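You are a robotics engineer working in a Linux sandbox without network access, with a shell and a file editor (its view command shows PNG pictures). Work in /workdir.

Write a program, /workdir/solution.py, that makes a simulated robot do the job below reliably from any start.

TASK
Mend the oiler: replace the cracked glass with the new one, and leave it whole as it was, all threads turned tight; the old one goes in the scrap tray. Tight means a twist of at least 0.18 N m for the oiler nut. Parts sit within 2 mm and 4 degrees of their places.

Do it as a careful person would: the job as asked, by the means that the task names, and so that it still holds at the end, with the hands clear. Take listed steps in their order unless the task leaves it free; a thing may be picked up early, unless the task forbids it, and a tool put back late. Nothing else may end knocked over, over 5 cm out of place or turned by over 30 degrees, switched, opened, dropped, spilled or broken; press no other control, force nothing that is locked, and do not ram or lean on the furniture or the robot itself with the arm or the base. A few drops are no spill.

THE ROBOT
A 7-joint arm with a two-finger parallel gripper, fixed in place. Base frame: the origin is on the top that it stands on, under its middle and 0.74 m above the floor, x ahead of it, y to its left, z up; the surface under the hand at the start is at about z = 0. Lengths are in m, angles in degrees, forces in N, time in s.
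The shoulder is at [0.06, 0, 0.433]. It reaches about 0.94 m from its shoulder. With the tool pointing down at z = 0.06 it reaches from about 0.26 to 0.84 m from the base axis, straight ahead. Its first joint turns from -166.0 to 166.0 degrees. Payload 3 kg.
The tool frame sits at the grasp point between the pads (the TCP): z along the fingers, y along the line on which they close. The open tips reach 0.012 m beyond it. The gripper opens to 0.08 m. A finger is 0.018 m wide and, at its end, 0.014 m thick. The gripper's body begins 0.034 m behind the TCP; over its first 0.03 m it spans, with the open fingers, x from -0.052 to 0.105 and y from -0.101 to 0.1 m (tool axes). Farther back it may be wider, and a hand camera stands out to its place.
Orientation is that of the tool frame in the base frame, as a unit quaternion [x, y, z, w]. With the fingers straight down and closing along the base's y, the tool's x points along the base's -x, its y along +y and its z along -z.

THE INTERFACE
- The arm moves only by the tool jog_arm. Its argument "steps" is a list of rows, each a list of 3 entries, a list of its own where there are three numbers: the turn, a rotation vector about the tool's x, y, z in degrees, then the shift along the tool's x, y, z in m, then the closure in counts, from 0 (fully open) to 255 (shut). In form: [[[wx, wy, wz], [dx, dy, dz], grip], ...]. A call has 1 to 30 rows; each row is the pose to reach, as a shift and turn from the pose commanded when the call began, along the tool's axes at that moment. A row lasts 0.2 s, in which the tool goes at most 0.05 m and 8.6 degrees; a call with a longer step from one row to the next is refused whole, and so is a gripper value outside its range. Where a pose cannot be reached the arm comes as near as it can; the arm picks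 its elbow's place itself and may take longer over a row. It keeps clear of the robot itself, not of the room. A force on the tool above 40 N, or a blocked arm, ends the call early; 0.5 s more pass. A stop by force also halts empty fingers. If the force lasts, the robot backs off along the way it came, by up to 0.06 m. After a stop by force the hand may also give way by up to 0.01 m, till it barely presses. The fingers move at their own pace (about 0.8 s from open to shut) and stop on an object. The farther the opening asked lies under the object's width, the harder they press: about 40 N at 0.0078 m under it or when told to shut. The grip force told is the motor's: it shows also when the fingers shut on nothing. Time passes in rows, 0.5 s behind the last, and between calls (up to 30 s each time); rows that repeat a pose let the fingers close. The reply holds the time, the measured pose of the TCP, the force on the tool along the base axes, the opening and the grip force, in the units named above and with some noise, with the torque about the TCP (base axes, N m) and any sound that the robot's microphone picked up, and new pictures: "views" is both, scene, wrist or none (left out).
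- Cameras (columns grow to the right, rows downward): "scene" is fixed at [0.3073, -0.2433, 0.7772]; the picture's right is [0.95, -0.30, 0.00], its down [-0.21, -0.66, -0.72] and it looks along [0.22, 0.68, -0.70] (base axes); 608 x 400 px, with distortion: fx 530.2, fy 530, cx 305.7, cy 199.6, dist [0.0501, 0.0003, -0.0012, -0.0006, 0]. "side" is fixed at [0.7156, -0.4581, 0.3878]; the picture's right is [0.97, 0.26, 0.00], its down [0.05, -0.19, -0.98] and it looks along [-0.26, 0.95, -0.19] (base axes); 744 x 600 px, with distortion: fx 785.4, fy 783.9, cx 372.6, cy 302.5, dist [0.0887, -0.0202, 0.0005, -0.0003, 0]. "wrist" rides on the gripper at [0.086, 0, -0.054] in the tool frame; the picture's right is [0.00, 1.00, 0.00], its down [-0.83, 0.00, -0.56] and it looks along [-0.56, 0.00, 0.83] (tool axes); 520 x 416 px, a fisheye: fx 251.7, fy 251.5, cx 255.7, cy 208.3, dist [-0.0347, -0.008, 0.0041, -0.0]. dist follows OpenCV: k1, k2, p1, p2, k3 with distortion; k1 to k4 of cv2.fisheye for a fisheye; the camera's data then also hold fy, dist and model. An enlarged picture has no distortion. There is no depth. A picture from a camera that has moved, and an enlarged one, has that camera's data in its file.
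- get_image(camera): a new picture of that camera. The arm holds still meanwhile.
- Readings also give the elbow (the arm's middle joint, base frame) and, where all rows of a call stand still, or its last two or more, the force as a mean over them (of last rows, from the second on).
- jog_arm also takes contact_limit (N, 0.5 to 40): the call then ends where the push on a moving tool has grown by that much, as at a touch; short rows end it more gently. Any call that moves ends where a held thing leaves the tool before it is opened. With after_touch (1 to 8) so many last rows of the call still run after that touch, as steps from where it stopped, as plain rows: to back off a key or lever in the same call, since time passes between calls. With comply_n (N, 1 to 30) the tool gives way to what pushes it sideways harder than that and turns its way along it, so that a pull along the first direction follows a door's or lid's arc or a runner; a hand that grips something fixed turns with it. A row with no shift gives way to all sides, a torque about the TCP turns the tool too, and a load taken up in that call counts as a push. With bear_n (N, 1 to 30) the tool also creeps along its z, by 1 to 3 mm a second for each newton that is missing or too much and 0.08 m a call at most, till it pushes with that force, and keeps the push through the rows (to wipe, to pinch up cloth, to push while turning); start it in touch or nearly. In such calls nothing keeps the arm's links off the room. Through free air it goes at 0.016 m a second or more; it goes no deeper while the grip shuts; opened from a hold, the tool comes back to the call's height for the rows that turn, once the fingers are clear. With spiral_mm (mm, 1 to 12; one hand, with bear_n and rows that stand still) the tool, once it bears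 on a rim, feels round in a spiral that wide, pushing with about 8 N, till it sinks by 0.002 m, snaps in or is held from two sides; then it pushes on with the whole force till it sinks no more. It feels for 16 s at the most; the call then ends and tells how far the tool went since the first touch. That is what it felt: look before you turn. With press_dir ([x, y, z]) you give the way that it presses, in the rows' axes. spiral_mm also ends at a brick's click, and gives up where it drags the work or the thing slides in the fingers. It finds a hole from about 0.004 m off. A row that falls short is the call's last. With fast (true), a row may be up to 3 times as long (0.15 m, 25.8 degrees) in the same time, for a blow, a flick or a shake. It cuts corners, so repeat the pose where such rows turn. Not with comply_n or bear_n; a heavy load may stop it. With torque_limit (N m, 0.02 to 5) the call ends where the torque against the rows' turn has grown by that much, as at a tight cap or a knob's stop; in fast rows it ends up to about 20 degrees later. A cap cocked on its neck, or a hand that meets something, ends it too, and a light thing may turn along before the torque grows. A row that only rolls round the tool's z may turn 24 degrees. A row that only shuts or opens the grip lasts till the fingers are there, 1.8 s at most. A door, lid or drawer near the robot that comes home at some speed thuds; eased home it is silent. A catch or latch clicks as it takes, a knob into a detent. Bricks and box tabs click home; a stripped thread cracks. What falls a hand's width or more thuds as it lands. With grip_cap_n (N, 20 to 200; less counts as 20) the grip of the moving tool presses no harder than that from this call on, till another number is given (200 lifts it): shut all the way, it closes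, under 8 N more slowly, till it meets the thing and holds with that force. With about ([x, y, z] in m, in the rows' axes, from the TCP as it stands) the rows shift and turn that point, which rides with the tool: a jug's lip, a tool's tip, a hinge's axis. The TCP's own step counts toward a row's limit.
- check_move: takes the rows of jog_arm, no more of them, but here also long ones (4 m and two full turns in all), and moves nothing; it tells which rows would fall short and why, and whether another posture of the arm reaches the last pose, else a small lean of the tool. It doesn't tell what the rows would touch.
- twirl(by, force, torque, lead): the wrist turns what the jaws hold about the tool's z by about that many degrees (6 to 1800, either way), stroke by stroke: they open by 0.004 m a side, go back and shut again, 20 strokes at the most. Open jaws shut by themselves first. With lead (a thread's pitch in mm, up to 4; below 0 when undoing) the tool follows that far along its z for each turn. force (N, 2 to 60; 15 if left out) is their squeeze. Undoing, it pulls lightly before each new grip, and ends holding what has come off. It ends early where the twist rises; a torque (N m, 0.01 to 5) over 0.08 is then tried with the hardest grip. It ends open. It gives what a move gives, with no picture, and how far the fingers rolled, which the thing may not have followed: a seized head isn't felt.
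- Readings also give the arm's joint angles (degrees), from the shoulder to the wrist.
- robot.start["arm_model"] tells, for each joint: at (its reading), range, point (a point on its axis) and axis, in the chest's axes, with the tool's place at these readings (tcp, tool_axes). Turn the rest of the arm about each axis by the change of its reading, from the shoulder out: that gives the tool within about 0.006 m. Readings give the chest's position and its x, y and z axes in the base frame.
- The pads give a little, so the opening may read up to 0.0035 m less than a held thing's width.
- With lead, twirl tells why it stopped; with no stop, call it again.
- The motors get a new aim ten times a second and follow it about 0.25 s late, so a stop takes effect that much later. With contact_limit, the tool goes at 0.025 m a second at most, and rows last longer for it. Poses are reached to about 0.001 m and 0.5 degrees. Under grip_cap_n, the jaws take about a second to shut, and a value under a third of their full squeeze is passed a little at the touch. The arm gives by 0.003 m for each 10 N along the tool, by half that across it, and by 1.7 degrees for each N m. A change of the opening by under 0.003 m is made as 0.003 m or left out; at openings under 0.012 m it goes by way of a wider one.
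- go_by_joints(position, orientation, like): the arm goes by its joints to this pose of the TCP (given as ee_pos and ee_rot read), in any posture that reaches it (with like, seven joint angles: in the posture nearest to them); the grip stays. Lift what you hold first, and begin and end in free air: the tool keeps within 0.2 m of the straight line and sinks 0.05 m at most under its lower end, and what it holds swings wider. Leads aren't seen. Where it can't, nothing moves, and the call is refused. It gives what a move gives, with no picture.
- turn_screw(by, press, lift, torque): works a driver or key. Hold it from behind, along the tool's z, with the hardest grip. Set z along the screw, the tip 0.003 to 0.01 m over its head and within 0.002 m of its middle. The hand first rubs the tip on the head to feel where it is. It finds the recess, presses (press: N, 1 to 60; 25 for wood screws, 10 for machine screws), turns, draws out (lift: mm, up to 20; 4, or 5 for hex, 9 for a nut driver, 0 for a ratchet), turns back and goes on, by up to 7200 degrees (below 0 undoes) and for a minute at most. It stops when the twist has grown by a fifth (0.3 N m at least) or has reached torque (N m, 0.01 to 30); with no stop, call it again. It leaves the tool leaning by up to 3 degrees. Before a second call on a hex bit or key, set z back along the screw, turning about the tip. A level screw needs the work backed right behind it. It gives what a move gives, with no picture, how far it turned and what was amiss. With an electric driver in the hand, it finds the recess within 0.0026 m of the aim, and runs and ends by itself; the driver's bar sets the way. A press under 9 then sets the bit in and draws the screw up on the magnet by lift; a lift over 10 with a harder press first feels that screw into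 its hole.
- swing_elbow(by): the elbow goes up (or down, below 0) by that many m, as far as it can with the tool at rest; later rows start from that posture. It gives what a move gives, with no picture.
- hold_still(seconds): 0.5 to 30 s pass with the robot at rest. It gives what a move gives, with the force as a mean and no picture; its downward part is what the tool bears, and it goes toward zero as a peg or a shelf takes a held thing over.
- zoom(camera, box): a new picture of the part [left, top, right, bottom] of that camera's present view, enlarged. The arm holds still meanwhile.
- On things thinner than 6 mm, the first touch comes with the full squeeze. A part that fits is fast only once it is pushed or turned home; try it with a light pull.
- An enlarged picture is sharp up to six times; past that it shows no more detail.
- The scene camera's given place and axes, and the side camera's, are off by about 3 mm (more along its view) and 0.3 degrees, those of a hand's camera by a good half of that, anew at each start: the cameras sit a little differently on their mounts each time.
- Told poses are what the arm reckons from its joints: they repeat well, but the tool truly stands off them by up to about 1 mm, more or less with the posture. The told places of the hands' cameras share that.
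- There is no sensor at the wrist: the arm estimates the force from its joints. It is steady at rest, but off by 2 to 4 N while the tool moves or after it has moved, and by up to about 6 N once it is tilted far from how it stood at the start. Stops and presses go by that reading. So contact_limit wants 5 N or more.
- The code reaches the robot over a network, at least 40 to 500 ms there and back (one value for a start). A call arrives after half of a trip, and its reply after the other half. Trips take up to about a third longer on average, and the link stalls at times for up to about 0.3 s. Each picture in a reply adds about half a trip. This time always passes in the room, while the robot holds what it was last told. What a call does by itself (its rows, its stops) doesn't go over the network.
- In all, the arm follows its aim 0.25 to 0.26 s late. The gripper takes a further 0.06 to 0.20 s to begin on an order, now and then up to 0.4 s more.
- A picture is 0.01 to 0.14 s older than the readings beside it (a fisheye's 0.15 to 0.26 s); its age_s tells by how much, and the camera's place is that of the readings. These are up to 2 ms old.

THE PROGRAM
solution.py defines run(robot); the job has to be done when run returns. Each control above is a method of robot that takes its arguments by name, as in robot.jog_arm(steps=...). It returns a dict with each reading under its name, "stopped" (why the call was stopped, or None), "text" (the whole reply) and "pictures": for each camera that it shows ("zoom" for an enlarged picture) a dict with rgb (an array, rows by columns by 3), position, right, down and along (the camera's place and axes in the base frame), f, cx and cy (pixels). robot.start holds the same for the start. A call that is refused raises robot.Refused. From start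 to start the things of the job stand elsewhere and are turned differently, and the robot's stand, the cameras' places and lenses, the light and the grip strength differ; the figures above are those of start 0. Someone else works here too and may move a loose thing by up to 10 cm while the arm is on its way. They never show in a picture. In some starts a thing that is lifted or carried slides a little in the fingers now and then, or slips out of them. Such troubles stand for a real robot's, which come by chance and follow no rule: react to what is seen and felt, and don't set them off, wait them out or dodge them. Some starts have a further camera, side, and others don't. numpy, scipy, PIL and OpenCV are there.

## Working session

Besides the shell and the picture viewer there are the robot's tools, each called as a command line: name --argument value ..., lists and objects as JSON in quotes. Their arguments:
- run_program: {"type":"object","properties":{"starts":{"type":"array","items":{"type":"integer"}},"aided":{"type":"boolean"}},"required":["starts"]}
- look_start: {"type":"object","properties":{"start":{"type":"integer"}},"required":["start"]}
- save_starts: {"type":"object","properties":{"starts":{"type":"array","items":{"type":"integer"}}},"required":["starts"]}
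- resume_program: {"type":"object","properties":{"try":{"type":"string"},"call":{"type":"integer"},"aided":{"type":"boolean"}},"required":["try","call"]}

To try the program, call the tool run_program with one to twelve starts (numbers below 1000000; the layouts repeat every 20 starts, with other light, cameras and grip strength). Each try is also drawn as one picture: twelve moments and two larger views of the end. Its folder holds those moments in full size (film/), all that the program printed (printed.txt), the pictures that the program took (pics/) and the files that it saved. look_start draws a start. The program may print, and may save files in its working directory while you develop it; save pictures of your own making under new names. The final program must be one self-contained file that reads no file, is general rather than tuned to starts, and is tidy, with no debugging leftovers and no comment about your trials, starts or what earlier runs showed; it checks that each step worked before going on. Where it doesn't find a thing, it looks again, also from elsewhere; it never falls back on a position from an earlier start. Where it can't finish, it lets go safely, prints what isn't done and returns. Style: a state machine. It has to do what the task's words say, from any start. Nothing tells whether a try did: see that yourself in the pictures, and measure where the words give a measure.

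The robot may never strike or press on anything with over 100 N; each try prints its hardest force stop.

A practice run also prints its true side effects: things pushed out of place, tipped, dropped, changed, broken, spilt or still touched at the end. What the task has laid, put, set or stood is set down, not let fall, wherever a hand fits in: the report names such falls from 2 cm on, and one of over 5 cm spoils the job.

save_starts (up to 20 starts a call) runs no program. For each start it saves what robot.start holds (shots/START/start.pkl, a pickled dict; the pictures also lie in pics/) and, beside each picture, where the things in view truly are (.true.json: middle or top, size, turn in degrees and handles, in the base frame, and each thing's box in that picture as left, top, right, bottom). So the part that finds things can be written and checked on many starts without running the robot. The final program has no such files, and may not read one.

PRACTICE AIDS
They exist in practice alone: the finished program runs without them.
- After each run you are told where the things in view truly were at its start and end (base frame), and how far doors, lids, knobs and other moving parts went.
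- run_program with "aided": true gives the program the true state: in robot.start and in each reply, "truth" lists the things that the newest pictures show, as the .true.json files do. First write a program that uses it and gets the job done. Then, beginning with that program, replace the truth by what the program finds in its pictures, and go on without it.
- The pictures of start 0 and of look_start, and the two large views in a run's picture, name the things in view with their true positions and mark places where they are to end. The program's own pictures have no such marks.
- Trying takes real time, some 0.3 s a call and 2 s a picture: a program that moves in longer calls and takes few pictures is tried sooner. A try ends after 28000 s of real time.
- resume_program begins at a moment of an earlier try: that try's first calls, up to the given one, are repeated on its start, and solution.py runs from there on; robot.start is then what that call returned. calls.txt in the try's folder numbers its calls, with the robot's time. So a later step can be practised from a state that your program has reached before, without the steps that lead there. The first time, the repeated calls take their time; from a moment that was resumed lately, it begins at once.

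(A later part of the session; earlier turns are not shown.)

```bash
cd /workdir && wc -l src/* && cat w/build.sh && cat w/x2.py && cat src/e_job.py
```

```text
  401 src/a_vision.py
  175 src/b_bench.py
  238 src/c_arm.py
  396 src/d_hands.py
  298 src/e_job.py
   81 src/z_debug.py
 1589 total
cd /workdir
if [ "$1" = final ]; then cat src/[a-y]_*.py > solution.py; else cat src/[a-y]_*.py src/z_debug.py $1 > solution.py; fi
python3 -m py_compile solution.py && wc -l solution.py

def run(robot):
    j = Job(_R(robot)); j.unscrew = lambda: State.DONE
    j.run()


# ---------------------------------------------------------------- the job

THREAD_PITCH = 1.25      # mm
THREAD_START = 0.147     # height of the nut's foot when it is set on the thread
TWIST_HOME = 0.2         # N m at which screwing down ends
TWIST_TIGHT = 0.26       # N m at which tightening ends, with a margin over the 0.18 asked for
FULL_GRIP = 200          # as a cap on the grip force, this lifts it
TRIES = 15               # for each state


class State(Enum):
    FIND_OILER = "find the oiler"
    SURVEY = "measure the oiler and find the tray and the new glass"
    UNSCREW = "unscrew the nut"
    PARK_NUT = "lay the nut aside"
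    PARK_COVER = "lay the cover aside"
    SCRAP = "put the cracked glass in the scrap tray"
    GATHER = "lay all loose parts clear of the oiler"
    FIT_GLASS = "seat the new glass"
    FIT_COVER = "put the cover back"
    FIT_NUT = "set the nut on its thread"
    SCREW_DOWN = "screw the nut down"
    TIGHTEN = "turn the nut tight"
    INSPECT = "check the work"
    DONE = "done"


class Job(Worker):
    """The state machine: each state is a method that returns the next state or raises Trouble."""

    twist = 0.0

    def run(self, state=State.FIND_OILER):
        tries, troubled = Counter(), False
        while state is not State.DONE and tries[state] < TRIES:
            tries[state] += 1
            try:
                if troubled:
                    self.clear_hand()
                troubled = False
                state = getattr(self, state.name.lower())()
            except (Trouble, self.arm.robot.Refused) as trouble:
                print(f"Trying to {state.value}: {trouble}.")
                troubled = True
        self.withdraw()
        if state is State.DONE:
            print(f"The oiler is mended, its nut took {self.twist:.2f} N m, and the old glass is in the tray.")
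        else:
            left = list(State)[list(State).index(state):-1]
            print("Not done: " + "; ".join(s.value for s in left) + ".")

    def clear_hand(self):
        """Gets the hand empty and clear after a trouble."""
        arm, part = self.arm, self.load()
        if part and arm.load_width:
            arm.unwind()
            self.put_aside(part)
            return
        if part:
            part.lose(arm.pos)
            part.fell = True
        arm.open(arm.width + PLAY)
        arm.lift(min(arm.pos[2] + HOVER, OVERVIEW), 0.015)
        arm.unwind()

    def withdraw(self):
        """Sets down what is still held, right where the hand is, and lifts the hand clear."""
        arm = self.arm
        if arm.load_width:
            arm.load_width = None
            arm.feel(arm.at_height(0.012))
        arm.open(arm.width + PLAY)
        arm.lift(OVERVIEW)

    # -- states

    def find_oiler(self):
        arm = self.arm
        views = {camera: arm.picture(camera) for camera in arm.robot.start["pictures"]}
        for place in oiler_candidates(views.values())[:4]:
            for camera in views:
                view = arm.look(at(place, 0.135), 0.08, camera)
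                fit = view and search(HEAD, [Pose(place, UP)], [view], 0.04, (0.02, 0.002, 0.2))
                if fit and fit.score > SEEN:
                    self.bench = Bench(at(fit.pose.pos, 0))
                    return State.SURVEY
        middle = wrist_middle(arm.pos)
        arm.move(Stance(at(arm.pos, 0.42), middle + wrap(arm.yaw + 100 - middle) * 0.75, 0))
        raise Trouble("no picture shows it")

    def survey(self):
        arm, oiler = self.arm, self.bench.oiler
        arm.unhook()
        arm.unwind()
        turn = np.copysign(90, arm.yaw - wrist_middle(oiler))
        first, middle, last = wrist_middle(oiler) + np.array([turn, 0, -turn])
        arm.move(Stance(at(oiler, OVERVIEW), first, 0))
        arm.unwind()
        overview, views, fits = arm.picture(), [], []
        for z, yaw in ((0.24, first), (0.185, first), (0.19, middle), (0.185, last), (0.24, last)):
            arm.move(Stance(at(oiler, z), yaw, 0))
            views.append(arm.look(at(oiler, 0.135), 0.05))
            fits.append(search(HEAD, [Pose(oiler, UP)], views[-1:], 0.02, (0.01, 0.003, 0.2)))
            if fits[-1].score < SEEN:
                arm.move(arm.at_height(OVERVIEW))
                return State.FIND_OILER
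            oiler = at(np.mean([fit.pose.pos for fit in fits], 0), 0)
        oiler, agreement = calibrate(views, fits, arm.mount)
        if agreement < SEEN:
            raise Trouble("the views of the oiler do not agree")
        self.bench = Bench(oiler)
        for part, height in ((self.nut, NUT_SEAT), (self.cover, COVER_SEAT), (self.old, GLASS_SEAT)):
            part.pose = Pose(at(oiler, height), UP)
        overview.remount(arm.mount)
        self.bench.note(overview)
        self.new.lose(oiler)
        self.find(self.new)
        self.bench.find_base()
        if not self.bench.tray:
            self.find_tray()
        return State.UNSCREW

    def find_tray(self):
        for stance in self.vantage_points(self.bench.tray.pos if self.bench.tray else self.bench.oiler):
            self.travel(stance)
            if self.survey_table()[1]:
                return
        raise Trouble("the scrap tray is nowhere to be seen")

    def unscrew(self):
        arm, nut = self.arm, self.nut
        if not self.sight_nut():
            return State.PARK_NUT
        arm.move_exactly(self.nut_stance())
        if not self.lifts_off() and "come off" not in arm.call("twirl", by=-1080, force=40, lead=-THREAD_PITCH):
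            return State.UNSCREW
        arm.grip, arm.load_width = 255, arm.width
        self.note_hold(nut, Pose(arm.pos - nut.neck[0] * UP, UP))
        return State.PARK_NUT

    def park_nut(self):
        self.locate(self.nut)
        if self.on_thread():
            return State.UNSCREW
        return State.PARK_COVER if self.parked(self.nut) else State.PARK_NUT

    def park_cover(self):
        return State.SCRAP if self.parked(self.cover) else State.PARK_COVER

    def scrap(self):
        old, bench = self.old, self.bench
        self.locate(old)
        if self.scrapped() and not old.fell:
            return State.GATHER
        self.pick(old)
        for _ in range(3):
            place = bench.tray.pos
            stance = self.plan_release(old, place)
            self.travel(stance._replace(pos=stance.pos + 0.09 * UP))
            if not bench.find_tray(self.arm.picture()):
                self.find_tray()
            if apart(bench.tray.pos, place) < 0.012:
                self.set_down(old, stance)
                return State.SCRAP
        raise Trouble("the tray is not where it was seen")

    def gather(self):
        """With nothing on the stem, the hand has room for what has fallen close by the oiler."""
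        done = self.parked(self.new) and all(self.parked(part, 0.1) for part in (self.cover, self.nut))
        return State.FIT_GLASS if done else State.GATHER

    def fit_glass(self):
        if self.fitted(self.new, GLASS_SEAT):
            return State.FIT_COVER
        self.take(self.new)
        self.seat(self.new, CUP.height, GLASS_SEAT)
        return State.FIT_GLASS

    def fit_cover(self):
        """An overturned cover first goes on as it is; up there it can be gripped from the side and turned."""
        cover = self.cover
        if self.fitted(cover, COVER_SEAT):
            return State.FIT_NUT
        if self.hemmed_in(cover):
            return State.GATHER
        (self.take if cover.upright else self.pick)(cover)
        self.seat(cover, STEM.height, COVER_SEAT if abs(cover.hold_pitch) < 100 else COVER_SEAT_OVERTURNED)
        return State.FIT_COVER

    def fit_nut(self):
        self.locate(self.nut)
        if self.on_thread():
            return State.SCREW_DOWN
        if self.hemmed_in(self.nut):
            return State.PARK_COVER
        self.take(self.nut)
        self.seat(self.nut, STEM.height, THREAD_START)
        return State.FIT_NUT

    def screw_down(self):
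        arm = self.arm
        if not self.sight_nut():
            return State.FIT_NUT
        arm.move_exactly(self.nut_stance())
        stopped = arm.call("twirl", by=1080, force=20, lead=THREAD_PITCH, torque=TWIST_HOME)
        return State.TIGHTEN if stopped else State.SCREW_DOWN

    def tighten(self):
        """Turns the nut on with the full grip, degree by degree, until the mean twist is enough."""
        arm = self.arm
        if not self.sight_nut():
            return State.FIT_NUT
        arm.move_exactly(self.nut_stance())
        idle = np.mean([arm.roll(1) for _ in range(6)])
        arm.close(FULL_GRIP)
        twists = [0, 0, 0]
        while len(twists) < 36 and np.mean(twists[-3:]) < TWIST_TIGHT:
            twists.append(arm.roll(1) - idle)
        arm.open(arm.width + 0.016)
        self.twist = np.mean(twists[-3:])
        return State.SCREW_DOWN if self.twist < TWIST_TIGHT else State.INSPECT

    def inspect(self):
        if not self.sight_nut() or not self.sits(self.nut, NUT_SEAT):
            return State.UNSCREW
        self.travel(Stance(at(self.bench.tray.pos, 0.15), self.arm.yaw, 0))
        if not self.bench.find_tray(self.arm.picture()):
            self.find_tray()
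        self.sight(self.old)
        self.locate(self.old)
        return State.DONE if self.scrapped() else State.SCRAP

    # -- what the states share

    def sits(self, part, height):
        return (apart(part.middle, self.bench.oiler) < 0.002 and abs(part.pose.pos[2] - height) < 0.002
                and lean(part.pose.axis) < 3)

    def on_thread(self):
        nut = self.nut
        return nut.pose and not nut.hold and self.sits(nut, np.clip(nut.pose.pos[2], NUT_SEAT, THREAD_START))

    def scrapped(self):
        old = self.old
        return self.bench.in_tray(old.middle) > 0.02 and old.shape.extent(old.pose)[0] < TRAY_FLOOR + 0.004

    def nut_stance(self, above=0.0):
        place = at(self.bench.oiler, self.nut.pose.pos[2] + self.nut.neck[0] + above)
        return Stance(place, wrist_middle(place), 0)

    def sight_nut(self):
        """Looks at the nut from just over the stem; tells whether it is on its thread."""
        arm = self.arm
        if not self.on_thread():
            return False
        arm.open(self.nut.neck[1] + 0.016)
        if apart(arm.pos, self.bench.oiler) > 0.005:
            self.travel(self.nut_stance(HOVER))
        arm.move(arm.at_height(self.nut_stance(0.03).pos[2]), 0.015)
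        arm.move(self.nut_stance(0.03))
        return self.sight(self.nut) and self.on_thread()

    def lifts_off(self):
        """Turns a nut on with a light pull once it is at its thread's end; if it comes, it stays in the fingers."""
        arm, nut = self.arm, self.nut
        if nut.pose.pos[2] > THREAD_START - 1.5 * MM:
            arm.close(FULL_GRIP)
            way = arm.path(self.nut_stance(0.007)._replace(yaw=arm.yaw + 60), 0.4 * MM)
            if not arm.follow(way, contact_limit=10):
                return True
            arm.open(nut.neck[1] + 0.016)
            arm.move_exactly(self.nut_stance())
        return False

    def parked(self, part, away=0.0):
        """Tells whether a part rests off the oiler, that far from it and outside the tray; if not, sets it so."""
        bench = self.bench
        self.locate(part)
        if not part.hold:
            middle = part.middle
            if not bench.on_oiler(middle) and apart(middle, bench.oiler) > away and bench.in_tray(middle) < 0:
                return True
            self.pick(part)
        self.put_aside(part)
        return False

    def fitted(self, part, height):
        self.locate(part)
        return self.sits(part, height) and not part.fell

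    def hemmed_in(self, part):
        return apart(part.middle, self.bench.oiler) < 0.1 and not self.plan_grasp(part)[0]


def run(robot):
    Job(robot).run()
```

```bash
cd /workdir && cat src/c_arm.py src/d_hands.py
```

```text
# ---------------------------------------------------------------- the arm

SHOULDER = np.array([0.06, 0.0, 0.433])
WRIST_BACK, WRIST_REACH = 0.21, 0.79     # from the tool back to the wrist, and from there to the shoulder
FULL_OPENING = 0.08
FOREARM = box_points((0, 150), (-130, 130), (44, 45))
FOLDED = [75, -15, 0, 140, 0, 55, 0]     # joint angles of a plain posture with the fingers down
OVERVIEW = 0.33                          # height of the tool for pictures of the table

Stance = namedtuple("Stance", "pos yaw tilt")


class Trouble(Exception):
    """A step did not work; its state may be tried again."""


def wrap(angle):
    return (angle + 180) % 360 - 180


def attitude(yaw, tilt):
    """Fingers down and the camera looking along the yaw; a positive tilt lifts the camera's side."""
    return Rotation.from_euler("ZY", [yaw, 180 + tilt], degrees=True)


def wrist_middle(place):
    """The yaw at which the last joint is in the middle of its range."""
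    return bearing(place - SHOULDER) + 45


def stretch(stance):
    """How far the wrist is from the shoulder."""
    return np.linalg.norm(stance.pos - attitude(stance.yaw, stance.tilt).apply(WRIST_BACK * UP) - SHOULDER)


def strain(stance):
    """A cost for a last joint near its end, a stretched arm, and fingers that point away, which flips the wrist."""
    twist = abs(stance.yaw - wrist_middle(stance.pos))
    outward = attitude(stance.yaw, stance.tilt).apply(UP) @ unit(at(stance.pos - SHOULDER, 0))
    forearm = max(apart(stance.pos, SHOULDER) - 0.3, 0)
    return np.maximum([(twist - 90) / 60, (stretch(stance) - 0.7) * 50, (outward - forearm) * 40], 0).sum()


def alike(a, b):
    return apart(a.pos, b.pos) < 0.03 and np.hypot(a.yaw - b.yaw, a.tilt - b.tilt) < 13


def hand_points(opening):
    """Points that fill the fingers, palm, camera and wrist, in tool axes."""
    inner = opening / 2 / MM
    boxes = [((-26, 26), (-101, 101), (-100, -34)), ((-52, -26), (-17, 17), (-80, -36)),
             ((70, 94), (-15, 15), (-75, -45)), ((94, 105), (-15, 15), (-75, -60)),
             ((-45, 45), (-90, 45), (-250, -100))]
    for side in (1, -1):
        boxes += [((-9, 9), (side * inner, side * (inner + 14)), (-10, 12)),
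                  ((-10, 10), (side * (inner + 10), side * (inner + 26)), (-34, -14))]
    return np.vstack([box_points(*box) for box in boxes])


def forearm_points(stance):
    """Points on the near face of the forearm's end, for an elbow that stays up or swings out with the hand."""
    along = attitude(stance.yaw, stance.tilt).apply(UP)
    wrist = stance.pos - WRIST_BACK * along
    elbows = [at((SHOULDER + wrist) / 2 - swing * along, SHOULDER[2] + 0.15) for swing in (0, 0.3)]
    sides = unit(np.cross(along, elbows - wrist))
    return np.vstack([wrist + FOREARM @ [np.cross(side, along), side, along] for side in sides])


class Arm:
    """Moves in terms of place, yaw and tilt, and takes pictures."""

    def __init__(self, robot):
        self.robot = robot
        self.grip = 0
        self.load_width = None
        self.barred = []                 # stances that the hand did not get to
        self.mount = np.zeros(6)
        self.read(robot.start)
        self.lens = robot.start["pictures"]["wrist"]
        self.lens_place = self.rot.inv().apply(np.array(self.lens["position"]) - self.pos)
        self.lens_axes = self.rot.inv().apply([self.lens[k] for k in ("right", "down", "along")])

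    def read(self, reply):
        self.pos = np.array(reply["ee_pos"], float)
        self.rot = Rotation.from_quat(reply["ee_rot"])
        self.width = reply["width"]
        self.joints = reply["joint angles"]
        self.torque = np.array(reply["ft_torque"], float)
        _, across, along = self.rot.as_matrix().T
        rough = bearing(self.pos - SHOULDER) - self.joints[4] - self.joints[6]
        self.yaw = rough + wrap(bearing(across) - 90 - rough)
        self.tilt = np.degrees(np.arctan2(-along @ heading(self.yaw), -along[2]))

    def call(self, control, **arguments):
        """Runs a control and tells why it stopped, if it did; a lost load is a Trouble."""
        reply = getattr(self.robot, control)(**arguments)
        self.read(reply)
        stopped = reply["stopped"] or ""
        if self.load_width and (self.width < self.load_width - 4 * MM or "left the tool" in stopped):
            self.load_width = None
            raise Trouble("the part has slipped out of the fingers")
        return stopped

    def row(self, pos, yaw, tilt):
        back = self.rot.inv()
        turn = (back * attitude(yaw, tilt)).as_rotvec(degrees=True)
        return [turn.tolist(), back.apply(pos - self.pos).tolist(), self.grip]

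    def legs(self, goal):
        """The stages of a level move to the goal, in which the hand is upright while it swings round."""
        far = abs(goal.yaw - self.yaw) > 20 or apart(goal.pos, self.pos) > 0.05
        ends = self.at_height(goal.pos[2]), goal
        return [end._replace(tilt=0) for end in ends if far and abs(end.tilt) > 20] + [goal]

    def path(self, goal, stride, start=None):
        """Stances that lead to the goal on an arc round the base."""
        a, b = (np.array([apart(p, SHOULDER), bearing(p - SHOULDER), p[2], yaw, tilt])
                for p, yaw, tilt in (start or self.at_height(self.pos[2]), goal))
        d = b - a
        length = np.linalg.norm([d[0], max(a[0], b[0]) * np.radians(d[1]), d[2]])
        count = int(max(length / stride, np.hypot(d[3], d[4]) / 7.5)) + 1
        return [Stance(at(SHOULDER + r * heading(azimuth), z), yaw, tilt)
                for r, azimuth, z, yaw, tilt in np.linspace(a, b, count + 1)[1:]]

    def follow(self, stances, **limits):
        for first in range(0, len(stances), 30):
            stopped = self.call("jog_arm", steps=[self.row(*s) for s in stances[first:first + 30]], **limits)
            if stopped:
                return stopped
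        return ""

    def move(self, goal, stride=0.03):
        stopped = self.follow(self.path(goal, stride))
        if stopped or np.linalg.norm(self.pos - goal.pos) > 8 * MM:
            self.barred.append(goal)
            raise Trouble(f"the arm did not get there: {stopped or 'out of reach'}")

    def move_exactly(self, goal):
        self.move(goal, 0.01)
        for _ in range(2):
            if np.linalg.norm(self.pos - goal.pos) > 0.3 * MM:
                self.move(goal)

    def at_height(self, z):
        return Stance(at(self.pos, z), self.yaw, self.tilt)

    def lift(self, z, stride=0.02):
        """Rises to that height, or as far as the arm gets."""
        if self.pos[2] < z - 2 * MM:
            self.follow(self.path(self.at_height(z), stride))

    def feel(self, goal, stride=2 * MM):
        """Moves slowly towards the goal and tells whether a touch stopped it."""
        return bool(self.follow(self.path(goal, stride), contact_limit=6))

    def unwind(self):
        """Restores the plain posture, well up in the air, if the wrist has flipped or the elbow wanders off."""
        azimuth, side, goal = bearing(self.pos - SHOULDER), np.sign(self.joints[4]), self.at_height(OVERVIEW)
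        if abs(self.tilt) < 20 and abs(self.joints[4]) > 100:
            self.lift(OVERVIEW)
            for yaw in (90 - 70 * side, 90 + 10 * side):
                self.follow(self.path(Stance(goal.pos, azimuth + yaw, -70 * side), 0.02))
            self.move(goal)
        if abs(self.tilt) < 20 and abs(self.joints[2]) > (70 if self.joints[1] > 8 else 20):
            self.lift(OVERVIEW)
            with suppress(self.robot.Refused):
                self.go_by_joints(self.pos, self.rot, [azimuth, 0, 0, self.joints[3], 0, 45, azimuth - self.yaw])

    def unhook(self):
        """Frees an arm whose elbow is hooked round the mast on its stand: it straightens, rises and folds again."""
        model, j = self.robot.start["arm_model"], self.joints
        if j[1] > -35 or j[2] < 65:
            return
        for posture in ([*j[:3], 20, *j[4:]], [j[0], 0, j[2], 20, 0, 55, 0], [75, 0, 0, 20, 0, 55, 0], FOLDED):
            for joints in np.linspace(self.joints, posture, 5)[1:]:
                pos, rot = model["tcp"], Rotation.from_matrix(np.transpose(model["tool_axes"]))
                for angle, point, axis in list(zip(joints - model["at"], model["point"], model["axis"]))[::-1]:
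                    turn = Rotation.from_rotvec(np.multiply(angle, axis), degrees=True)
                    pos, rot = turn.apply(np.subtract(pos, point)) + point, turn * rot
                self.go_by_joints(pos + self.robot.start["chest position"], rot, joints)

    def go_by_joints(self, pos, rot, like):
        self.call("go_by_joints", position=pos.tolist(), orientation=rot.as_quat().tolist(), like=list(like))

    def reaches(self, goal):
        """Whether the arm can come down on the goal from above, with some way to spare."""
        if stretch(goal) > WRIST_REACH:
            return False
        way = [self.at_height(0.2)]
        for leg in self.legs(goal._replace(pos=at(goal.pos, 0.2))):
            way += self.path(leg, 1.0, way[-1])[::-3][::-1]
        way.append(goal._replace(pos=goal.pos - 0.008 * (UP + unit(at(goal.pos, 0)))))
        text = self.robot.check_move(steps=[self.row(*s) for s in way])["text"]
        return "fall short" not in text or ("joint 3" in text and "another posture" in text)

    def still(self, **limits):
        return self.call("jog_arm", steps=[[[0, 0, 0], [0, 0, 0], self.grip]] * 2, **limits)

    def roll(self, turn):
        """Turns the hand clockwise about its axis and tells the twist against that."""
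        self.call("jog_arm", steps=[[[0, 0, turn], [0, 0, 0], self.grip]])
        return self.torque[2]

    def open(self, width=FULL_OPENING):
        self.load_width = None
        self.grip = int(255 * max(0, 1 - width / FULL_OPENING))
        self.still()

    def close(self, force):
        self.grip = 255
        self.still(grip_cap_n=force)

    def hand(self):
        return self.pos, self.rot, self.width

    def picture(self, camera="wrist"):
        self.call("hold_still", seconds=0.5)
        picture = self.robot.get_image(camera=camera)["pictures"][camera]
        return View(picture, self.hand() if camera == "wrist" else None, self.mount)

    def look(self, target, radius, camera="wrist"):
        """An enlarged view of a ball round the target, or None where the camera does not show it."""
        lens = self.robot.start["pictures"][camera]
        eye, axes = lens["position"], np.array([lens[k] for k in ("right", "down", "along")])
        if camera == "wrist":
            self.call("hold_still", seconds=0.5)
            eye, axes = self.pos + self.rot.apply(self.lens_place), self.rot.apply(self.lens_axes)
        ray = axes @ (target - eye)
        size = np.array(lens["rgb"].shape[1::-1])
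        centre = project(lens, ray)
        if unit(ray)[2] < 0.5 or (centre < 8).any() or (centre > size - 8).any():
            return None
        half = int(np.clip(lens["f"] * radius / np.linalg.norm(ray), 40, 150))
        left, top = np.clip(centre - half, 0, size - 2 * half - 1).astype(int).tolist()
        reply = self.robot.zoom(camera=camera, box=[left, top, left + 2 * half, top + 2 * half])
        return View(reply["pictures"]["zoom"], self.hand() if camera == "wrist" else None, self.mount)


# ---------------------------------------------------------------- finding and handling the parts

PLAY = 0.02          # by how much the fingers open wider than a part
HOVER = 0.045        # height over a grasp from which the last look is taken


class Part:
    """A loose part. `pose` is where it was last seen; `hold` is its pose in tool axes while it is held."""

    def __init__(self, name, shape, neck, waist, force, rests, yellow=True):
        self.name, self.shape, self.force, self.yellow = name, shape, force, yellow
        self.neck, self.waist = neck, waist     # (height, width) of the grasp when upright, and when not
        self.rests = rests                      # leans that it rests in, and from how far off it drops into each
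        self.pose = self.hold = self.lost_at = None
        self.fell = False                       # it is set down anew even if it fell into its place

    @property
    def middle(self):
        return self.shape.middle(self.pose)

    @property
    def upright(self):
        return lean(self.pose.axis) < 45

    @property
    def hold_pitch(self):
        """The tilt of the tool that brings the held part upright; one held end to end counts as lying."""
        x, y, z = self.hold.axis
        return 90.0 if y else np.degrees(np.arctan2(x, -z))

    def grasps(self):
        """Places to grip it, with the width there and a line square to the closing: across, else end to end."""
        pos, axis = self.pose
        height, width = self.neck if self.upright else self.waist
        yield pos + axis * height, width, axis
        if abs(axis[2]) < 0.2:
            yield self.middle + (self.shape.radius - 0.004) * UP, self.shape.height, np.cross(UP, axis)

    def lose(self, place):
        self.pose, self.hold, self.lost_at = None, None, place


class Worker:
    """Finds, picks up, carries, sets down and seats parts."""

    def __init__(self, robot):
        self.arm = Arm(robot)
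        self.bench = None
        any_way = {0: 25, -90: 25, 90: 25, 180: 25}
        self.nut = Part("nut", NUT, (0.0145, 0.028), (0.012, 0.028), 30, any_way)
        self.cover = Part("cover", COVER, (0.022, 0.022), (0.004, 0.058), 30, {0: 55, 180: 25})
        self.old = Part("cracked glass", GLASS, (0.053, 0.05), (0.043, 0.05), 25, any_way)
        self.new = Part("new glass", GLASS, (0.053, 0.05), (0.043, 0.05), 25, any_way, yellow=False)
        self.parts = [self.nut, self.cover, self.old, self.new]

    # -- what is known

    def placed(self, but=None):
        return [p for p in self.parts if p.pose and not p.hold and p is not but]

    def load(self):
        return next((p for p in self.parts if p.hold), None)

    def held_pose(self, part):
        return Pose(self.arm.pos + self.arm.rot.apply(part.hold.pos), self.arm.rot.apply(part.hold.axis))

    def note_hold(self, part, pose):
        """Keeps a pose as seen from the tool; the pads keep the part midway between them."""
        back = self.arm.rot.inv()
        middle, axis = back.apply(part.shape.middle(pose) - self.arm.pos), back.apply(pose.axis)
        axis = unit(axis * ([1, 0, 1] if abs(axis[1]) < 0.7 else [0, 1, 0]))
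        part.hold = Pose(middle * [1, 0, 1] - axis * part.shape.height / 2, axis)

    def hiders(self, part):
        """The opaque things that may stand between the camera and a part."""
        foot = Pose(self.bench.oiler, UP)
        others = [(p.shape, p.pose) for p in self.placed(but=part) if not p.shape.clear]
        return [(STEM, foot), (CUP, foot)] + others

    # -- moving

    def travel(self, goal):
        """Goes over whatever stands on the way."""
        arm, load = self.arm, self.load()
< truncated lines 325-343 >
...ng)
        rated, asked = [], []
        for stance, cost in options:
            points = np.vstack([stance.pos + attitude(stance.yaw, stance.tilt).apply(hand), forearm_points(stance)])
            cells = bench.index(points)
            crowded = [(h[cells] > points[:, 2]).any() for h in grown]
            if not crowded[0] and (part.hold or not part.shape.hides(part.pose, points).any()):
                cost += np.dot(crowded[1:], [3, 2, 1]) + 100 * beyond[cells][:len(hand)].max()
                cost += strain(stance) + 10 * sum(alike(stance, s) for s in self.arm.barred)
                rated.append((cost + abs(stance.yaw - self.arm.yaw) / 300, stance))
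        for _, stance in sorted(rated, key=lambda r: r[0]):
            if not any(alike(stance, s) for s in asked):
                if self.arm.reaches(stance):
                    return stance
                asked.append(stance)
        return None

    def off_floor(self, stance):
        """The stance, raised if need be so that the finger tips stay clear of table or tray."""
        tilt = np.radians(abs(stance.tilt))
        lowest = self.bench.floor(stance.pos) + 0.0135 * np.cos(tilt) + 0.01 * np.sin(tilt)
        return stance._replace(pos=at(stance.pos, max(stance.pos[2], lowest)))

    def yaws(self, place, axis=UP):
        """The yaws within the wrist's range at which the fingers close about square to an axis."""
        yaws = (self.arm.yaw if apart(axis, UP) < 0.1 else bearing(axis)) + np.arange(-540, 541, 6)
        return [yaw for yaw in yaws if abs(yaw - wrist_middle(place)) < 155 and abs(heading(yaw + 90) @ axis) < 0.22]

    # -- seeing

    def look_at(self, shape, pose, margin=0.012):
        view = self.arm.look(shape.middle(pose), np.hypot(shape.radius, shape.height / 2) + margin)
        if view is None:
            raise Trouble("the hand camera does not show the place")
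        return view

    def settle(self, part, fit, view):
        """Lets a fit rest flat on what is under it, either way up, unless the picture speaks against that."""
        shape, hiders, bench = part.shape, self.hiders(part), self.bench
        free = refine(shape, fit.pose, [view], (0.005, 0.005, 10), hiders)
        middle, axis = shape.middle(free.pose), free.pose.axis
        floor, ray = at(middle, bench.floor(middle)), middle - view.eye

        def on_stem(axis):
            starts = [Pose(at(bench.oiler, middle[2] + rise) - axis * shape.height / 2, axis)
                      for rise in (0, axis[2] * -0.004, axis[2] * 0.004)[:1 if shape.clear else 3]]
            return best(refine(shape, start, [view], (0.0005, 0.005, 0.1), hiders) for start in starts)

        def on_floor(axis, give):
            pose = shape.resting(floor, axis)
            pose = Pose(pose.pos + at(ray, 0) * (shape.middle(pose) - middle)[2] / ray[2], axis)
            return search(shape, [pose], [view], 0.003, (0.005, 0.0002, give), hiders, keep=1)

        ways_up = [UP] if shape.clear else [UP, -UP]
        if bench.on_oiler(middle):
            rest = best(on_stem(way) for way in ways_up)
        elif abs(axis[2]) > 0.7:
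            rest = best(on_floor(way, 0.1) for way in ways_up)
        else:
            rest = best(on_floor(way[2] * unit(at(axis, 0)), 2) for way in ways_up)
        if shape.extent(free.pose)[0] < floor[2]:
            free = on_floor(axis, 5)
        fit = free if free.score > 1.1 * rest.score else rest
        if shape.clear and fit.pose.axis[2] < -0.5:
            fit = fit._replace(pose=Pose(fit.pose.pos + fit.pose.axis * shape.height, -fit.pose.axis))
        return fit

    def accept(self, part, fit, view):
        """Takes a fit for the part's pose if it is good, of the right colour and not another part's."""
        fit = self.settle(part, fit, view)
        middle = part.shape.middle(fit.pose)
        if fit.score < SEEN or any(np.linalg.norm(p.middle - middle) < 0.012 for p in self.placed(but=part)):
            return False
        own, around = view.yellow_shares(part.shape.outline(fit.pose, view, 2 * MM, self.hiders(part))[0])
        if not (self.bench.on_oiler(middle, 0.07) or (own > around + 0.18 if part.yellow else own < 0.2)):
            return False
        part.pose = fit.pose
        if not self.bench.floor(middle):
            self.bench.bare[apart(self.bench.cells, middle) < part.shape.radius + 0.01] = True
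        return True

    def sight(self, part):
        """Looks for a part close to where it was last seen; forgets its place if it is not there."""
        view = self.look_at(part.shape, part.pose, 0.02)
        half, rise = (0.003, 0.012) if self.bench.on_oiler(part.middle) else (0.012, 0)
        fit = search(part.shape, [part.pose], [view], half, (half, rise + 0.001, 1), self.hiders(part), rise=rise)
        if not self.accept(part, fit, view):
            part.lose(part.middle)
        return part.pose is not None

    def identify(self, part, place, half=0.03):
        """Looks closely for the part, turned any way, with its lowest point about at the place."""
        shape = part.shape
        view = self.arm.look(place + 0.015 * UP, shape.radius + half + 0.02)
        if view is None:
            return False
        poses = [shape.resting(place, axis) for axis in directions(90 if shape is GLASS else 180)]
        return self.accept(part, search(shape, poses, [view], half, (0.01, 0.01, 8), self.hiders(part), 8), view)

    def vantage_points(self, place):
        """Stances for pictures of the table: first over the place, then round the oiler."""
        for wanted in [place] + [self.bench.oiler + offset for offset in ring(0.22, 0, 5)]:
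            centre = at(self.bench.lookout(wanted), OVERVIEW)
            for yaw in sorted(wrist_middle(centre) + np.array([-90, 90]), key=lambda y: abs(y - self.arm.yaw)):
                yield Stance(centre, yaw, 0)

    def survey_table(self):
        load = self.load()
        view = self.arm.picture()
        return view, self.bench.note(view, load and load.shape.middle(self.held_pose(load)))

    def find(self, part):
        """Searches oiler, table and tray for a part, beginning near where it was lost."""
        bench, near = self.bench, part.lost_at
        for stance in self.vantage_points(near):
            self.travel(stance)
            view, _ = self.survey_table()
            spots = [at(s, bench.floor(s)) for s in bench.spots(view, part.yellow)
                     if all(apart(s, p.middle) > 0.02 for p in self.placed(but=part))][:8]
            order = np.argsort([rank + apart(s, near) / 0.1 for rank, s in enumerate(spots)])
            places = [(spots[k], 0.03) for k in order[:4]]
            if bench.tray:
                places.append((bench.tray.pos, 0.05))
            if bench.on_oiler(near, 0.1):
                level = {NUT: STEM.height, COVER: COVER_SEAT, GLASS: GLASS_SEAT}[part.shape]
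                places.insert(0, (at(bench.oiler, level), 0.025))
            if any(self.identify(part, place, half) for place, half in places):
                return
        raise Trouble(f"the {part.name} is nowhere to be seen")

    def locate(self, part):
        if not part.pose:
            self.find(part)

    def check_hold(self, part):
        """Measures how the held part sits in the fingers, where it may have slid."""
        pose = self.held_pose(part)
        view = self.look_at(part.shape, pose)
        starts = [Pose(pose.pos - slide * MM * UP, pose.axis) for slide in (-3, 0, 3, 6, 9)]
        fit = best(refine(part.shape, start, [view], (0.0003, 0.005, 2), self.hiders(part)) for start in starts)
        if fit.score < SEEN:
            raise Trouble(f"the {part.name} does not sit in the fingers as it should")
        self.note_hold(part, fit.pose)

    # -- picking up

    def plan_grasp(self, part):
        """A stance and a width that grip the part as upright in the fingers as the room round it allows."""
        axis = part.pose.axis
        for centre, width, line in part.grasps():
            options = []
            for yaw in self.yaws(centre, line):
                matching = np.degrees(np.arcsin(np.clip(axis @ heading(yaw), -0.5, 0.5)))
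                for tilt in (0, matching, -15, 15, -30, 30, 45, -90):
                    askew = lean(attitude(yaw, tilt).inv().apply(-axis)) * (1 if part.upright else 0.3)
                    askew += 40 * abs(heading(yaw + 90) @ line)
                    options += [(self.off_floor(Stance(centre + lift * UP, yaw, tilt)), askew + lift / MM)
                                for lift in (0, 0.003, 0.006)]
            stance = self.best_stance(options, width + PLAY, part)
            if stance:
                return stance, width
        return None, None

    def pick(self, part):
        """Grips a part wherever and however it rests."""
        arm, part.fell = self.arm, False
        for _ in range(5):
            self.locate(part)
            (pos, axis), (grasp, width) = part.pose, self.plan_grasp(part)
            if not grasp:
                part.lose(part.middle)
                raise Trouble(f"there is no room for the hand at the {part.name}")
            arm.open(width + PLAY)
            self.travel(grasp._replace(pos=grasp.pos + HOVER * UP))
            if self.sight(part):
                shift = part.pose.pos - pos + (part.pose.axis - axis) * ((grasp.pos - pos) @ axis)
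                if np.linalg.norm(shift) < 0.005 and part.pose.axis @ axis > 0.995:
                    break
        else:
            raise Trouble(f"the {part.name} is not where it was seen")
        grasp = grasp._replace(pos=grasp.pos + shift)
        arm.move_exactly(grasp._replace(pos=grasp.pos + 0.025 * UP))
        if all(arm.feel(grasp, 3 * MM) and arm.pos[2] > grasp.pos[2] + 3 * MM for _ in range(3)):
            arm.barred.append(grasp)
            raise Trouble(f"the fingers met something over the {part.name}")
        arm.close(part.force)
        if not width - 4 * MM < arm.width < width + 2 * MM:
            raise Trouble(f"the fingers did not close on the {part.name}")
        arm.load_width = arm.width
        self.note_hold(part, part.pose)

    def take(self, part):
        """Ends with the part upright in the fingers; one that has fallen over is turned step by step."""
        for _ in range(5):
            self.pick(part)
            if abs(part.hold_pitch) < 10:
                return
            self.put_aside(part)
        raise Trouble(f"the {part.name} could not be stood up")

    # -- setting down

    def stance_for(self, part, place, yaw, tilt):
        """Where the tool is when the held part rests on the place."""
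        rotation = attitude(yaw, tilt)
        pose = part.shape.resting(place, rotation.apply(part.hold.axis))
        return self.off_floor(Stance(pose.pos - rotation.apply(part.hold.pos), yaw, tilt))

    def plan_release(self, part, place):
        """A stance that sets the held part down as upright as the hand can, near a pose that it rests in.

        One that has to be gripped anew is laid so that the hand need not lean towards oiler or base for that.
        """
        options, to_oiler, to_base = [], unit(self.bench.oiler - place), unit(-place)
        for rest, miss, yaw in product(part.rests, range(-60, 61, 5), self.yaws(place)):
            tilt = wrap(part.hold_pitch - rest - miss)
            if abs(tilt) < 52 and abs(miss) <= part.rests[rest]:
                top = attitude(yaw, tilt).apply(part.hold.axis)
                cost = abs(rest) / 2 + abs(miss) + bool(rest) * (4 * abs(top @ to_oiler) + 12 * max(top @ to_base, 0))
                options.append((self.stance_for(part, place, yaw, tilt), cost))
        stance = self.best_stance(options, self.arm.width + PLAY, part)
        if not stance:
            raise Trouble(f"there is no room to set the {part.name} down")
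        return stance

    def let_go(self, part):
        """Opens the fingers, lifts them clear and looks how the part has come to rest."""
        arm = self.arm
        part.pose, part.hold = self.held_pose(part), None
        arm.open(arm.width + PLAY)
        arm.move(arm.at_height(arm.pos[2] + HOVER), 0.015)
        self.sight(part)

    def set_down(self, part, stance):
        """Lowers the held part from over the stance until it touches, and lets go."""
        arm = self.arm
        arm.move(stance._replace(pos=stance.pos + 0.02 * UP), 0.02)
        for _ in range(3):
            arm.feel(self.off_floor(stance._replace(pos=stance.pos - 0.005 * UP)))
            if arm.pos[2] < stance.pos[2] + 0.003:
                break
            self.check_hold(part)
            gap = part.shape.extent(self.held_pose(part))[0] - self.bench.floor(arm.pos)
            if gap < 0.003:
                break
        else:
            raise Trouble(f"something is in the way of the {part.name}")
        self.let_go(part)

    def put_aside(self, part):
        """Sets the held part on a spot that is seen to be bare, with more room round it if it is being turned."""
        for _ in range(3):
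            spot = self.bench.free_spot(self.placed(), 0.08 if abs(part.hold_pitch) < 10 else 0.16)
            stance = self.plan_release(part, spot)
            if apart(spot, self.arm.pos) < 0.04 and self.arm.pos[2] < 0.06:
                self.travel(stance._replace(pos=stance.pos + 0.03 * UP))
            else:
                self.travel(stance._replace(pos=stance.pos + 0.12 * UP))
                self.survey_table()
            if self.bench.room(self.placed())[self.bench.index(spot)] > 0.045:
                self.set_down(part, stance)
                return
        raise Trouble(f"there is no bare spot for the {part.name}")

    # -- seating

    def seat(self, part, mouth, height):
        """Guides the held part over the stem and in at the height `mouth`, lowers it to `height` and lets go.

        A part that the hand cannot bring upright goes on upside down.
        """
        def over_stem(z, yaw):
            tilt = part.hold_pitch if abs(part.hold_pitch) < 100 else wrap(part.hold_pitch + 180)
            return self.stance_for(part, at(self.bench.oiler, z), yaw, tilt)

        arm = self.arm
        options = [(over_stem(STEM.height + 0.012, yaw), 0) for yaw in self.yaws(self.bench.oiler)]
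        stance = self.best_stance(options, arm.width, part)
        if not stance:
            raise Trouble(f"the {part.name} cannot be brought over the stem")
        self.travel(stance)
        self.check_hold(part)
        for attempt in range(3):
            arm.move_exactly(over_stem(mouth + 0.004, stance.yaw))
            arm.feel(over_stem(height - 0.004, stance.yaw))
            if attempt:
                arm.still(bear_n=10, spiral_mm=5, press_dir=arm.rot.inv().apply(-UP).tolist())
            self.check_hold(part)
            if part.shape.extent(self.held_pose(part))[0] < height + 0.002:
                self.let_go(part)
                return
        raise Trouble(f"the {part.name} does not go down to its seat")
```

```bash
cd /workdir && cat src/z_debug.py; cat w/dr.sh w/ll.sh w/lg.sh w/sum.sh; sed -n 85,110p src/d_hands.py; ls runs | tail -5
```

```text
# ---- dev hooks
import time as _time, pickle as _pk, builtins as _b
_log = open('log.txt', 'w', buffering=1)
_J = open('joints.txt', 'w', buffering=1)
_S = {'t': 0, 'truth': {}, 'n': 0, 'calls': 0}
def L(*a): _b.print('%6.1f' % _S['t'], *a, file=_log)
def _f(v, k=1000): return '[' + ' '.join('%.1f' % (x * k) for x in v) + ']'
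_NAMES = {'nut': 'oiler nut', 'cover': 'oiler cover', 'cracked glass': 'cracked glass', 'new glass': 'glass'}
class _R:
    def __init__(s, r): s.r = r; s.start = r.start; s.Refused = r.Refused
    def __getattr__(s, n):
        def f(**k):
            o = getattr(s.r, n)(**k); _S['calls'] += 1
            if o.get('t'): _S['t'] = o['t']
            if 'truth' in o: _S['truth'] = {t['name']: t for t in o['truth'] if 'centre' in t}
            if 'joint angles' in o and n in ('jog_arm', 'twirl', 'go_by_joints', 'swing_elbow'):
                _J.write('#%d %s %s %s\n' % (_S['calls'], n, _f(o['ee_pos']), o['joint angles']))
            if n == 'check_move':
                if 'fall short' in o['text']: L('   check', o['text'][:110])
            elif 'ee_pos' in o and (o['stopped'] or n == 'twirl' or 'contact_limit' in k or 'grip_cap_n' in k or 'bear_n' in k or 'torque_limit' in k or 'sound' in o):
                L('   #%d' % _S['calls'], n, {a: b for a, b in k.items() if a != 'steps'}, _f(o['ee_pos']), 'w %.1f' % (o['width'] * 1e3), 'F', o['force'], 'g', o['finger_force'], 'tz', o['ft_torque'][2], o.get('sound', ''), (o['stopped'] or '')[:90])
            return o
        return f
def _truth(part, pose):
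    t = _S['truth'].get(_NAMES[part.name])
    if not t or pose is None: return ''
    return 'ERR ' + _f(part.shape.middle(pose) - t['centre']) + ' true tilt %s' % t.get('tilt')
def _yel(s, part, r, view):
    p = part.shape.outline(r.pose, view, 2 * MM, s.hiders(part))[0]
    return view.yellow_shares(p) if len(p) else (-1, -1)
def _state(s):
    d = dict(arm={k: v for k, v in vars(s.arm).items() if k != 'robot'}, bench=s.bench and {k: (tuple(v) if isinstance(v, Pose) else v) for k, v in vars(s.bench).items() if k != 'cells'},
             parts=[(p.pose and tuple(p.pose), p.hold and tuple(p.hold), p.lost_at) for p in s.parts], pictures=s.arm.robot.start['pictures'])
    d['arm'] = {k: d['arm'][k] for k in ('grip', 'load_width', 'mount', 'lens_place', 'lens_axes')}
    d['pictures'] = {k: {**p, 'rgb': np.zeros(p['rgb'].shape[:2] + (0,))} for k, p in d['pictures'].items()}
    _pk.dump(d, open('state%03d.pkl' % _S['calls'], 'wb'))
def restore(robot, path):
    d = _pk.load(open(path, 'rb')); r = _R(robot)
    r.start = {**robot.hold_still(seconds=0.5), 'pictures': d['pictures']}
    j = Job(r); vars(j.arm).update(d['arm'])
    j.bench = Bench(d['bench']['oiler']); vars(j.bench).update(d['bench']); j.bench.tray = j.bench.tray and Pose(*j.bench.tray); j.bench.base = Pose(*j.bench.base)
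    if 'base' not in d['bench']: j.bench.find_base()
    for p, (a, b, c) in zip(j.parts, d['parts']): p.pose, p.hold, p.lost_at = a and Pose(*a), b and Pose(*b), c
    return j
_look0, _pic0 = Arm.look, Arm.picture
def _keep(v, arm):
    if v is not None:
        _S['n'] += 1; _S['view'] = v
        p = dict(v.picture); p['rgb'] = cv2.imencode('.png', p['rgb'])[1]
        _pk.dump((p, v.hand and (v.hand[0], v.hand[1].as_quat(), v.hand[2]), arm.mount.copy(), _S['truth']), open('v%03d.pkl' % _S['n'], 'wb'))
    return v
Arm.look = lambda s, *a, **k: _keep(_look0(s, *a, **k), s)
Arm.picture = lambda s, *a, **k: _keep(_pic0(s, *a, **k), s)
def _wrap(cls, name, after=None, before=None):
    f0 = getattr(cls, name)
    def f(s, *a, **k):
        if before: before(s, *a, **k)
        r = f0(s, *a, **k)
        if after: after(s, r, *a, **k)
        return r
    setattr(cls, name, f)
_wrap(Worker, 'settle', lambda s, r, part, fit, view: L('  v%03d settle' % _S['n'], part.name, 'score %.2f ev %.0f' % (r.score, r.evidence), _f(r.pose.pos), 'lean %.1f' % lean(r.pose.axis), 'y %.2f/%.2f' % _yel(s, part, r, view), _truth(part, r.pose)))
_wrap(Worker, 'check_hold', lambda s, r, part: L('  v%03d hold' % _S['n'], part.name, _f(part.hold.pos), 'pitch %.1f' % np.degrees(np.arctan2(part.hold.axis[0], -part.hold.axis[2])), 'at', _f(s.held_pose(part).pos), 'score %.2f' % rate(part.shape, s.held_pose(part), [_S['view']], s.hiders(part)).score, _truth(part, s.held_pose(part))))
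_wrap(Worker, 'pick', lambda s, r, part: L(' picked', part.name, _f(part.hold.pos)))
_wrap(Worker, 'best_stance', lambda s, r, *a: L('  stance', r and _f(r.pos) + ' yaw %.0f (%.0f) tilt %.0f open %.0f' % (r.yaw, r.yaw - wrist_middle(r.pos), r.tilt, a[1] * 1e3)))
_wrap(Worker, 'find', before=lambda s, part: L(' find', part.name, _f(part.lost_at)))
_wrap(Bench, 'find_tray', lambda s, r, v: L('  v%03d tray' % _S['n'], r, s.tray and _f(s.tray.pos)))
_wrap(Job, 'survey', lambda s, r: L(' oiler', _f(s.bench.oiler), 'base %.0f' % bearing(s.bench.base.axis), 'mount', _f(s.arm.mount[:3]), _f(s.arm.mount[3:], 57.3), s.nut.pose and _truth(s.nut, s.nut.pose)))
for _s in list(State)[:-1]:
    _wrap(Job, _s.name.lower(), before=lambda s, _s=_s: (L('STATE', _s.name, '#%d' % _S['calls'], 'cpu %.0f' % _time.process_time()), _state(s)))
def print(*a):
    L('PRINT', *a); _S['tr'] = _S.get('tr', 0) + 1
    if not a[0].startswith('Trying'): _b.print(a[0][:50], _S['tr'] - 1, 'troubles')
def run(robot):
    Job(_R(robot)).run()
_wrap(Job, 'sight_nut', lambda s, r: L('  nut yaw', _S['truth'].get('oiler nut', {}).get('yaw')))
_wrap(Arm, 'roll', lambda s, r, t: _log.write('%d%s ' % (round(r * 100), '' if s.grip == 255 else 'o')))
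def resume(robot, run, call):
    return restore(robot, '/workdir/runs/%s/state%03d.pkl' % (run, call))
# dr.sh RUN K N : N compact lines from the K-th drop/slip on
n=$(grep -n "slipped" /workdir/runs/$1/log.txt | sed -n "$2p" | cut -d: -f1)
sh /workdir/w/ll.sh $1 100000 > /tmp/ll.txt; n=$(grep -n "slipped" /tmp/ll.txt | sed -n "$2p" | cut -d: -f1)
tail -n +$((n-2)) /tmp/ll.txt | grep -v "STATE" | head -$3
# ll.sh RUN [N] : compact log
sed 's/stopped in row \([0-9]*\): the force on the tool changed.*/TOUCH \1/; s/jog_arm //; s/true tilt/tt/; s/contact_limit/cl/; s/grip_cap_n/grip/; s/ y [0-9./-]* / /' /workdir/runs/$1/log.txt | grep -v -E ' tray (True|False)' | cut -c1-150 | head -${2:-60}
# lg.sh RUN FROMSTATE N
sed -n "/STATE $2/,\$p" /workdir/runs/$1/log.txt | sed 's/stopped in row \([0-9]*\): the force on the tool changed.*/TOUCH \1/; s/jog_arm //; s/true tilt/tt/' | cut -c1-160 | head -${3:-40}
# sum.sh RUNPREFIX : one line per try + notable events
for d in /workdir/runs/$1_*; do echo "== $(basename $d) $(tail -1 $d/calls.txt | cut -d' ' -f1,2) finds $(grep -c ' find ' $d/log.txt) checks $(grep -c 'check would' $d/log.txt) unwind $(grep -c go_by $d/joints.txt) spiral $(grep -c spiral $d/log.txt) minscore $(grep -E 'settle|hold' $d/log.txt | grep -o 'score [0-9.]*' | sort | head -2 | cut -c7- | tr '\n' ' ')"; done
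        """Goes over whatever stands on the way."""
        arm, load = self.arm, self.load()
        heights = self.bench.heights(self.placed())
        near = np.any([apart(self.bench.cells, p) < 0.13 for p in np.linspace(arm.pos, goal.pos, 8)], 0)
        hang = max(0.035, np.hypot(load.neck[0], load.shape.radius) if load else 0)
        z = max(heights[near].max() + hang + 0.01, goal.pos[2])
        if arm.pos[2] < z - 2 * MM:
            arm.move(arm.at_height(z), 0.012 if load else 0.03)
        for leg in arm.legs(goal._replace(pos=at(goal.pos, z))):
            arm.move(leg, 0.025 if load else 0.035)
            arm.unwind()
        if arm.pos[2] > goal.pos[2] + 2 * MM:
            arm.move(goal, 0.02)

    def best_stance(self, options, opening, part):
        """Of (stance, cost) options, the cheapest that leaves the hand room and is within reach, if any."""
        bench = self.bench
        heights = bench.heights(self.placed(but=part))
        grown = [ndimage.maximum_filter(heights, size) for size in (3, 7, 11, 19)]
        beyond = ndimage.distance_transform_edt(bench.unknown() & (apart(bench.cells, UP) > 0.3)) * bench.CELL
        hand = hand_points(opening)
        rated, asked = [], []
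        for stance, cost in options:
            points = np.vstack([stance.pos + attitude(stance.yaw, stance.tilt).apply(hand), forearm_points(stance)])
            cells = bench.index(points)
            crowded = [(h[cells] > points[:, 2]).any() for h in grown]
067_start92
069_start92
070_start92
071_start92
072_start92
```

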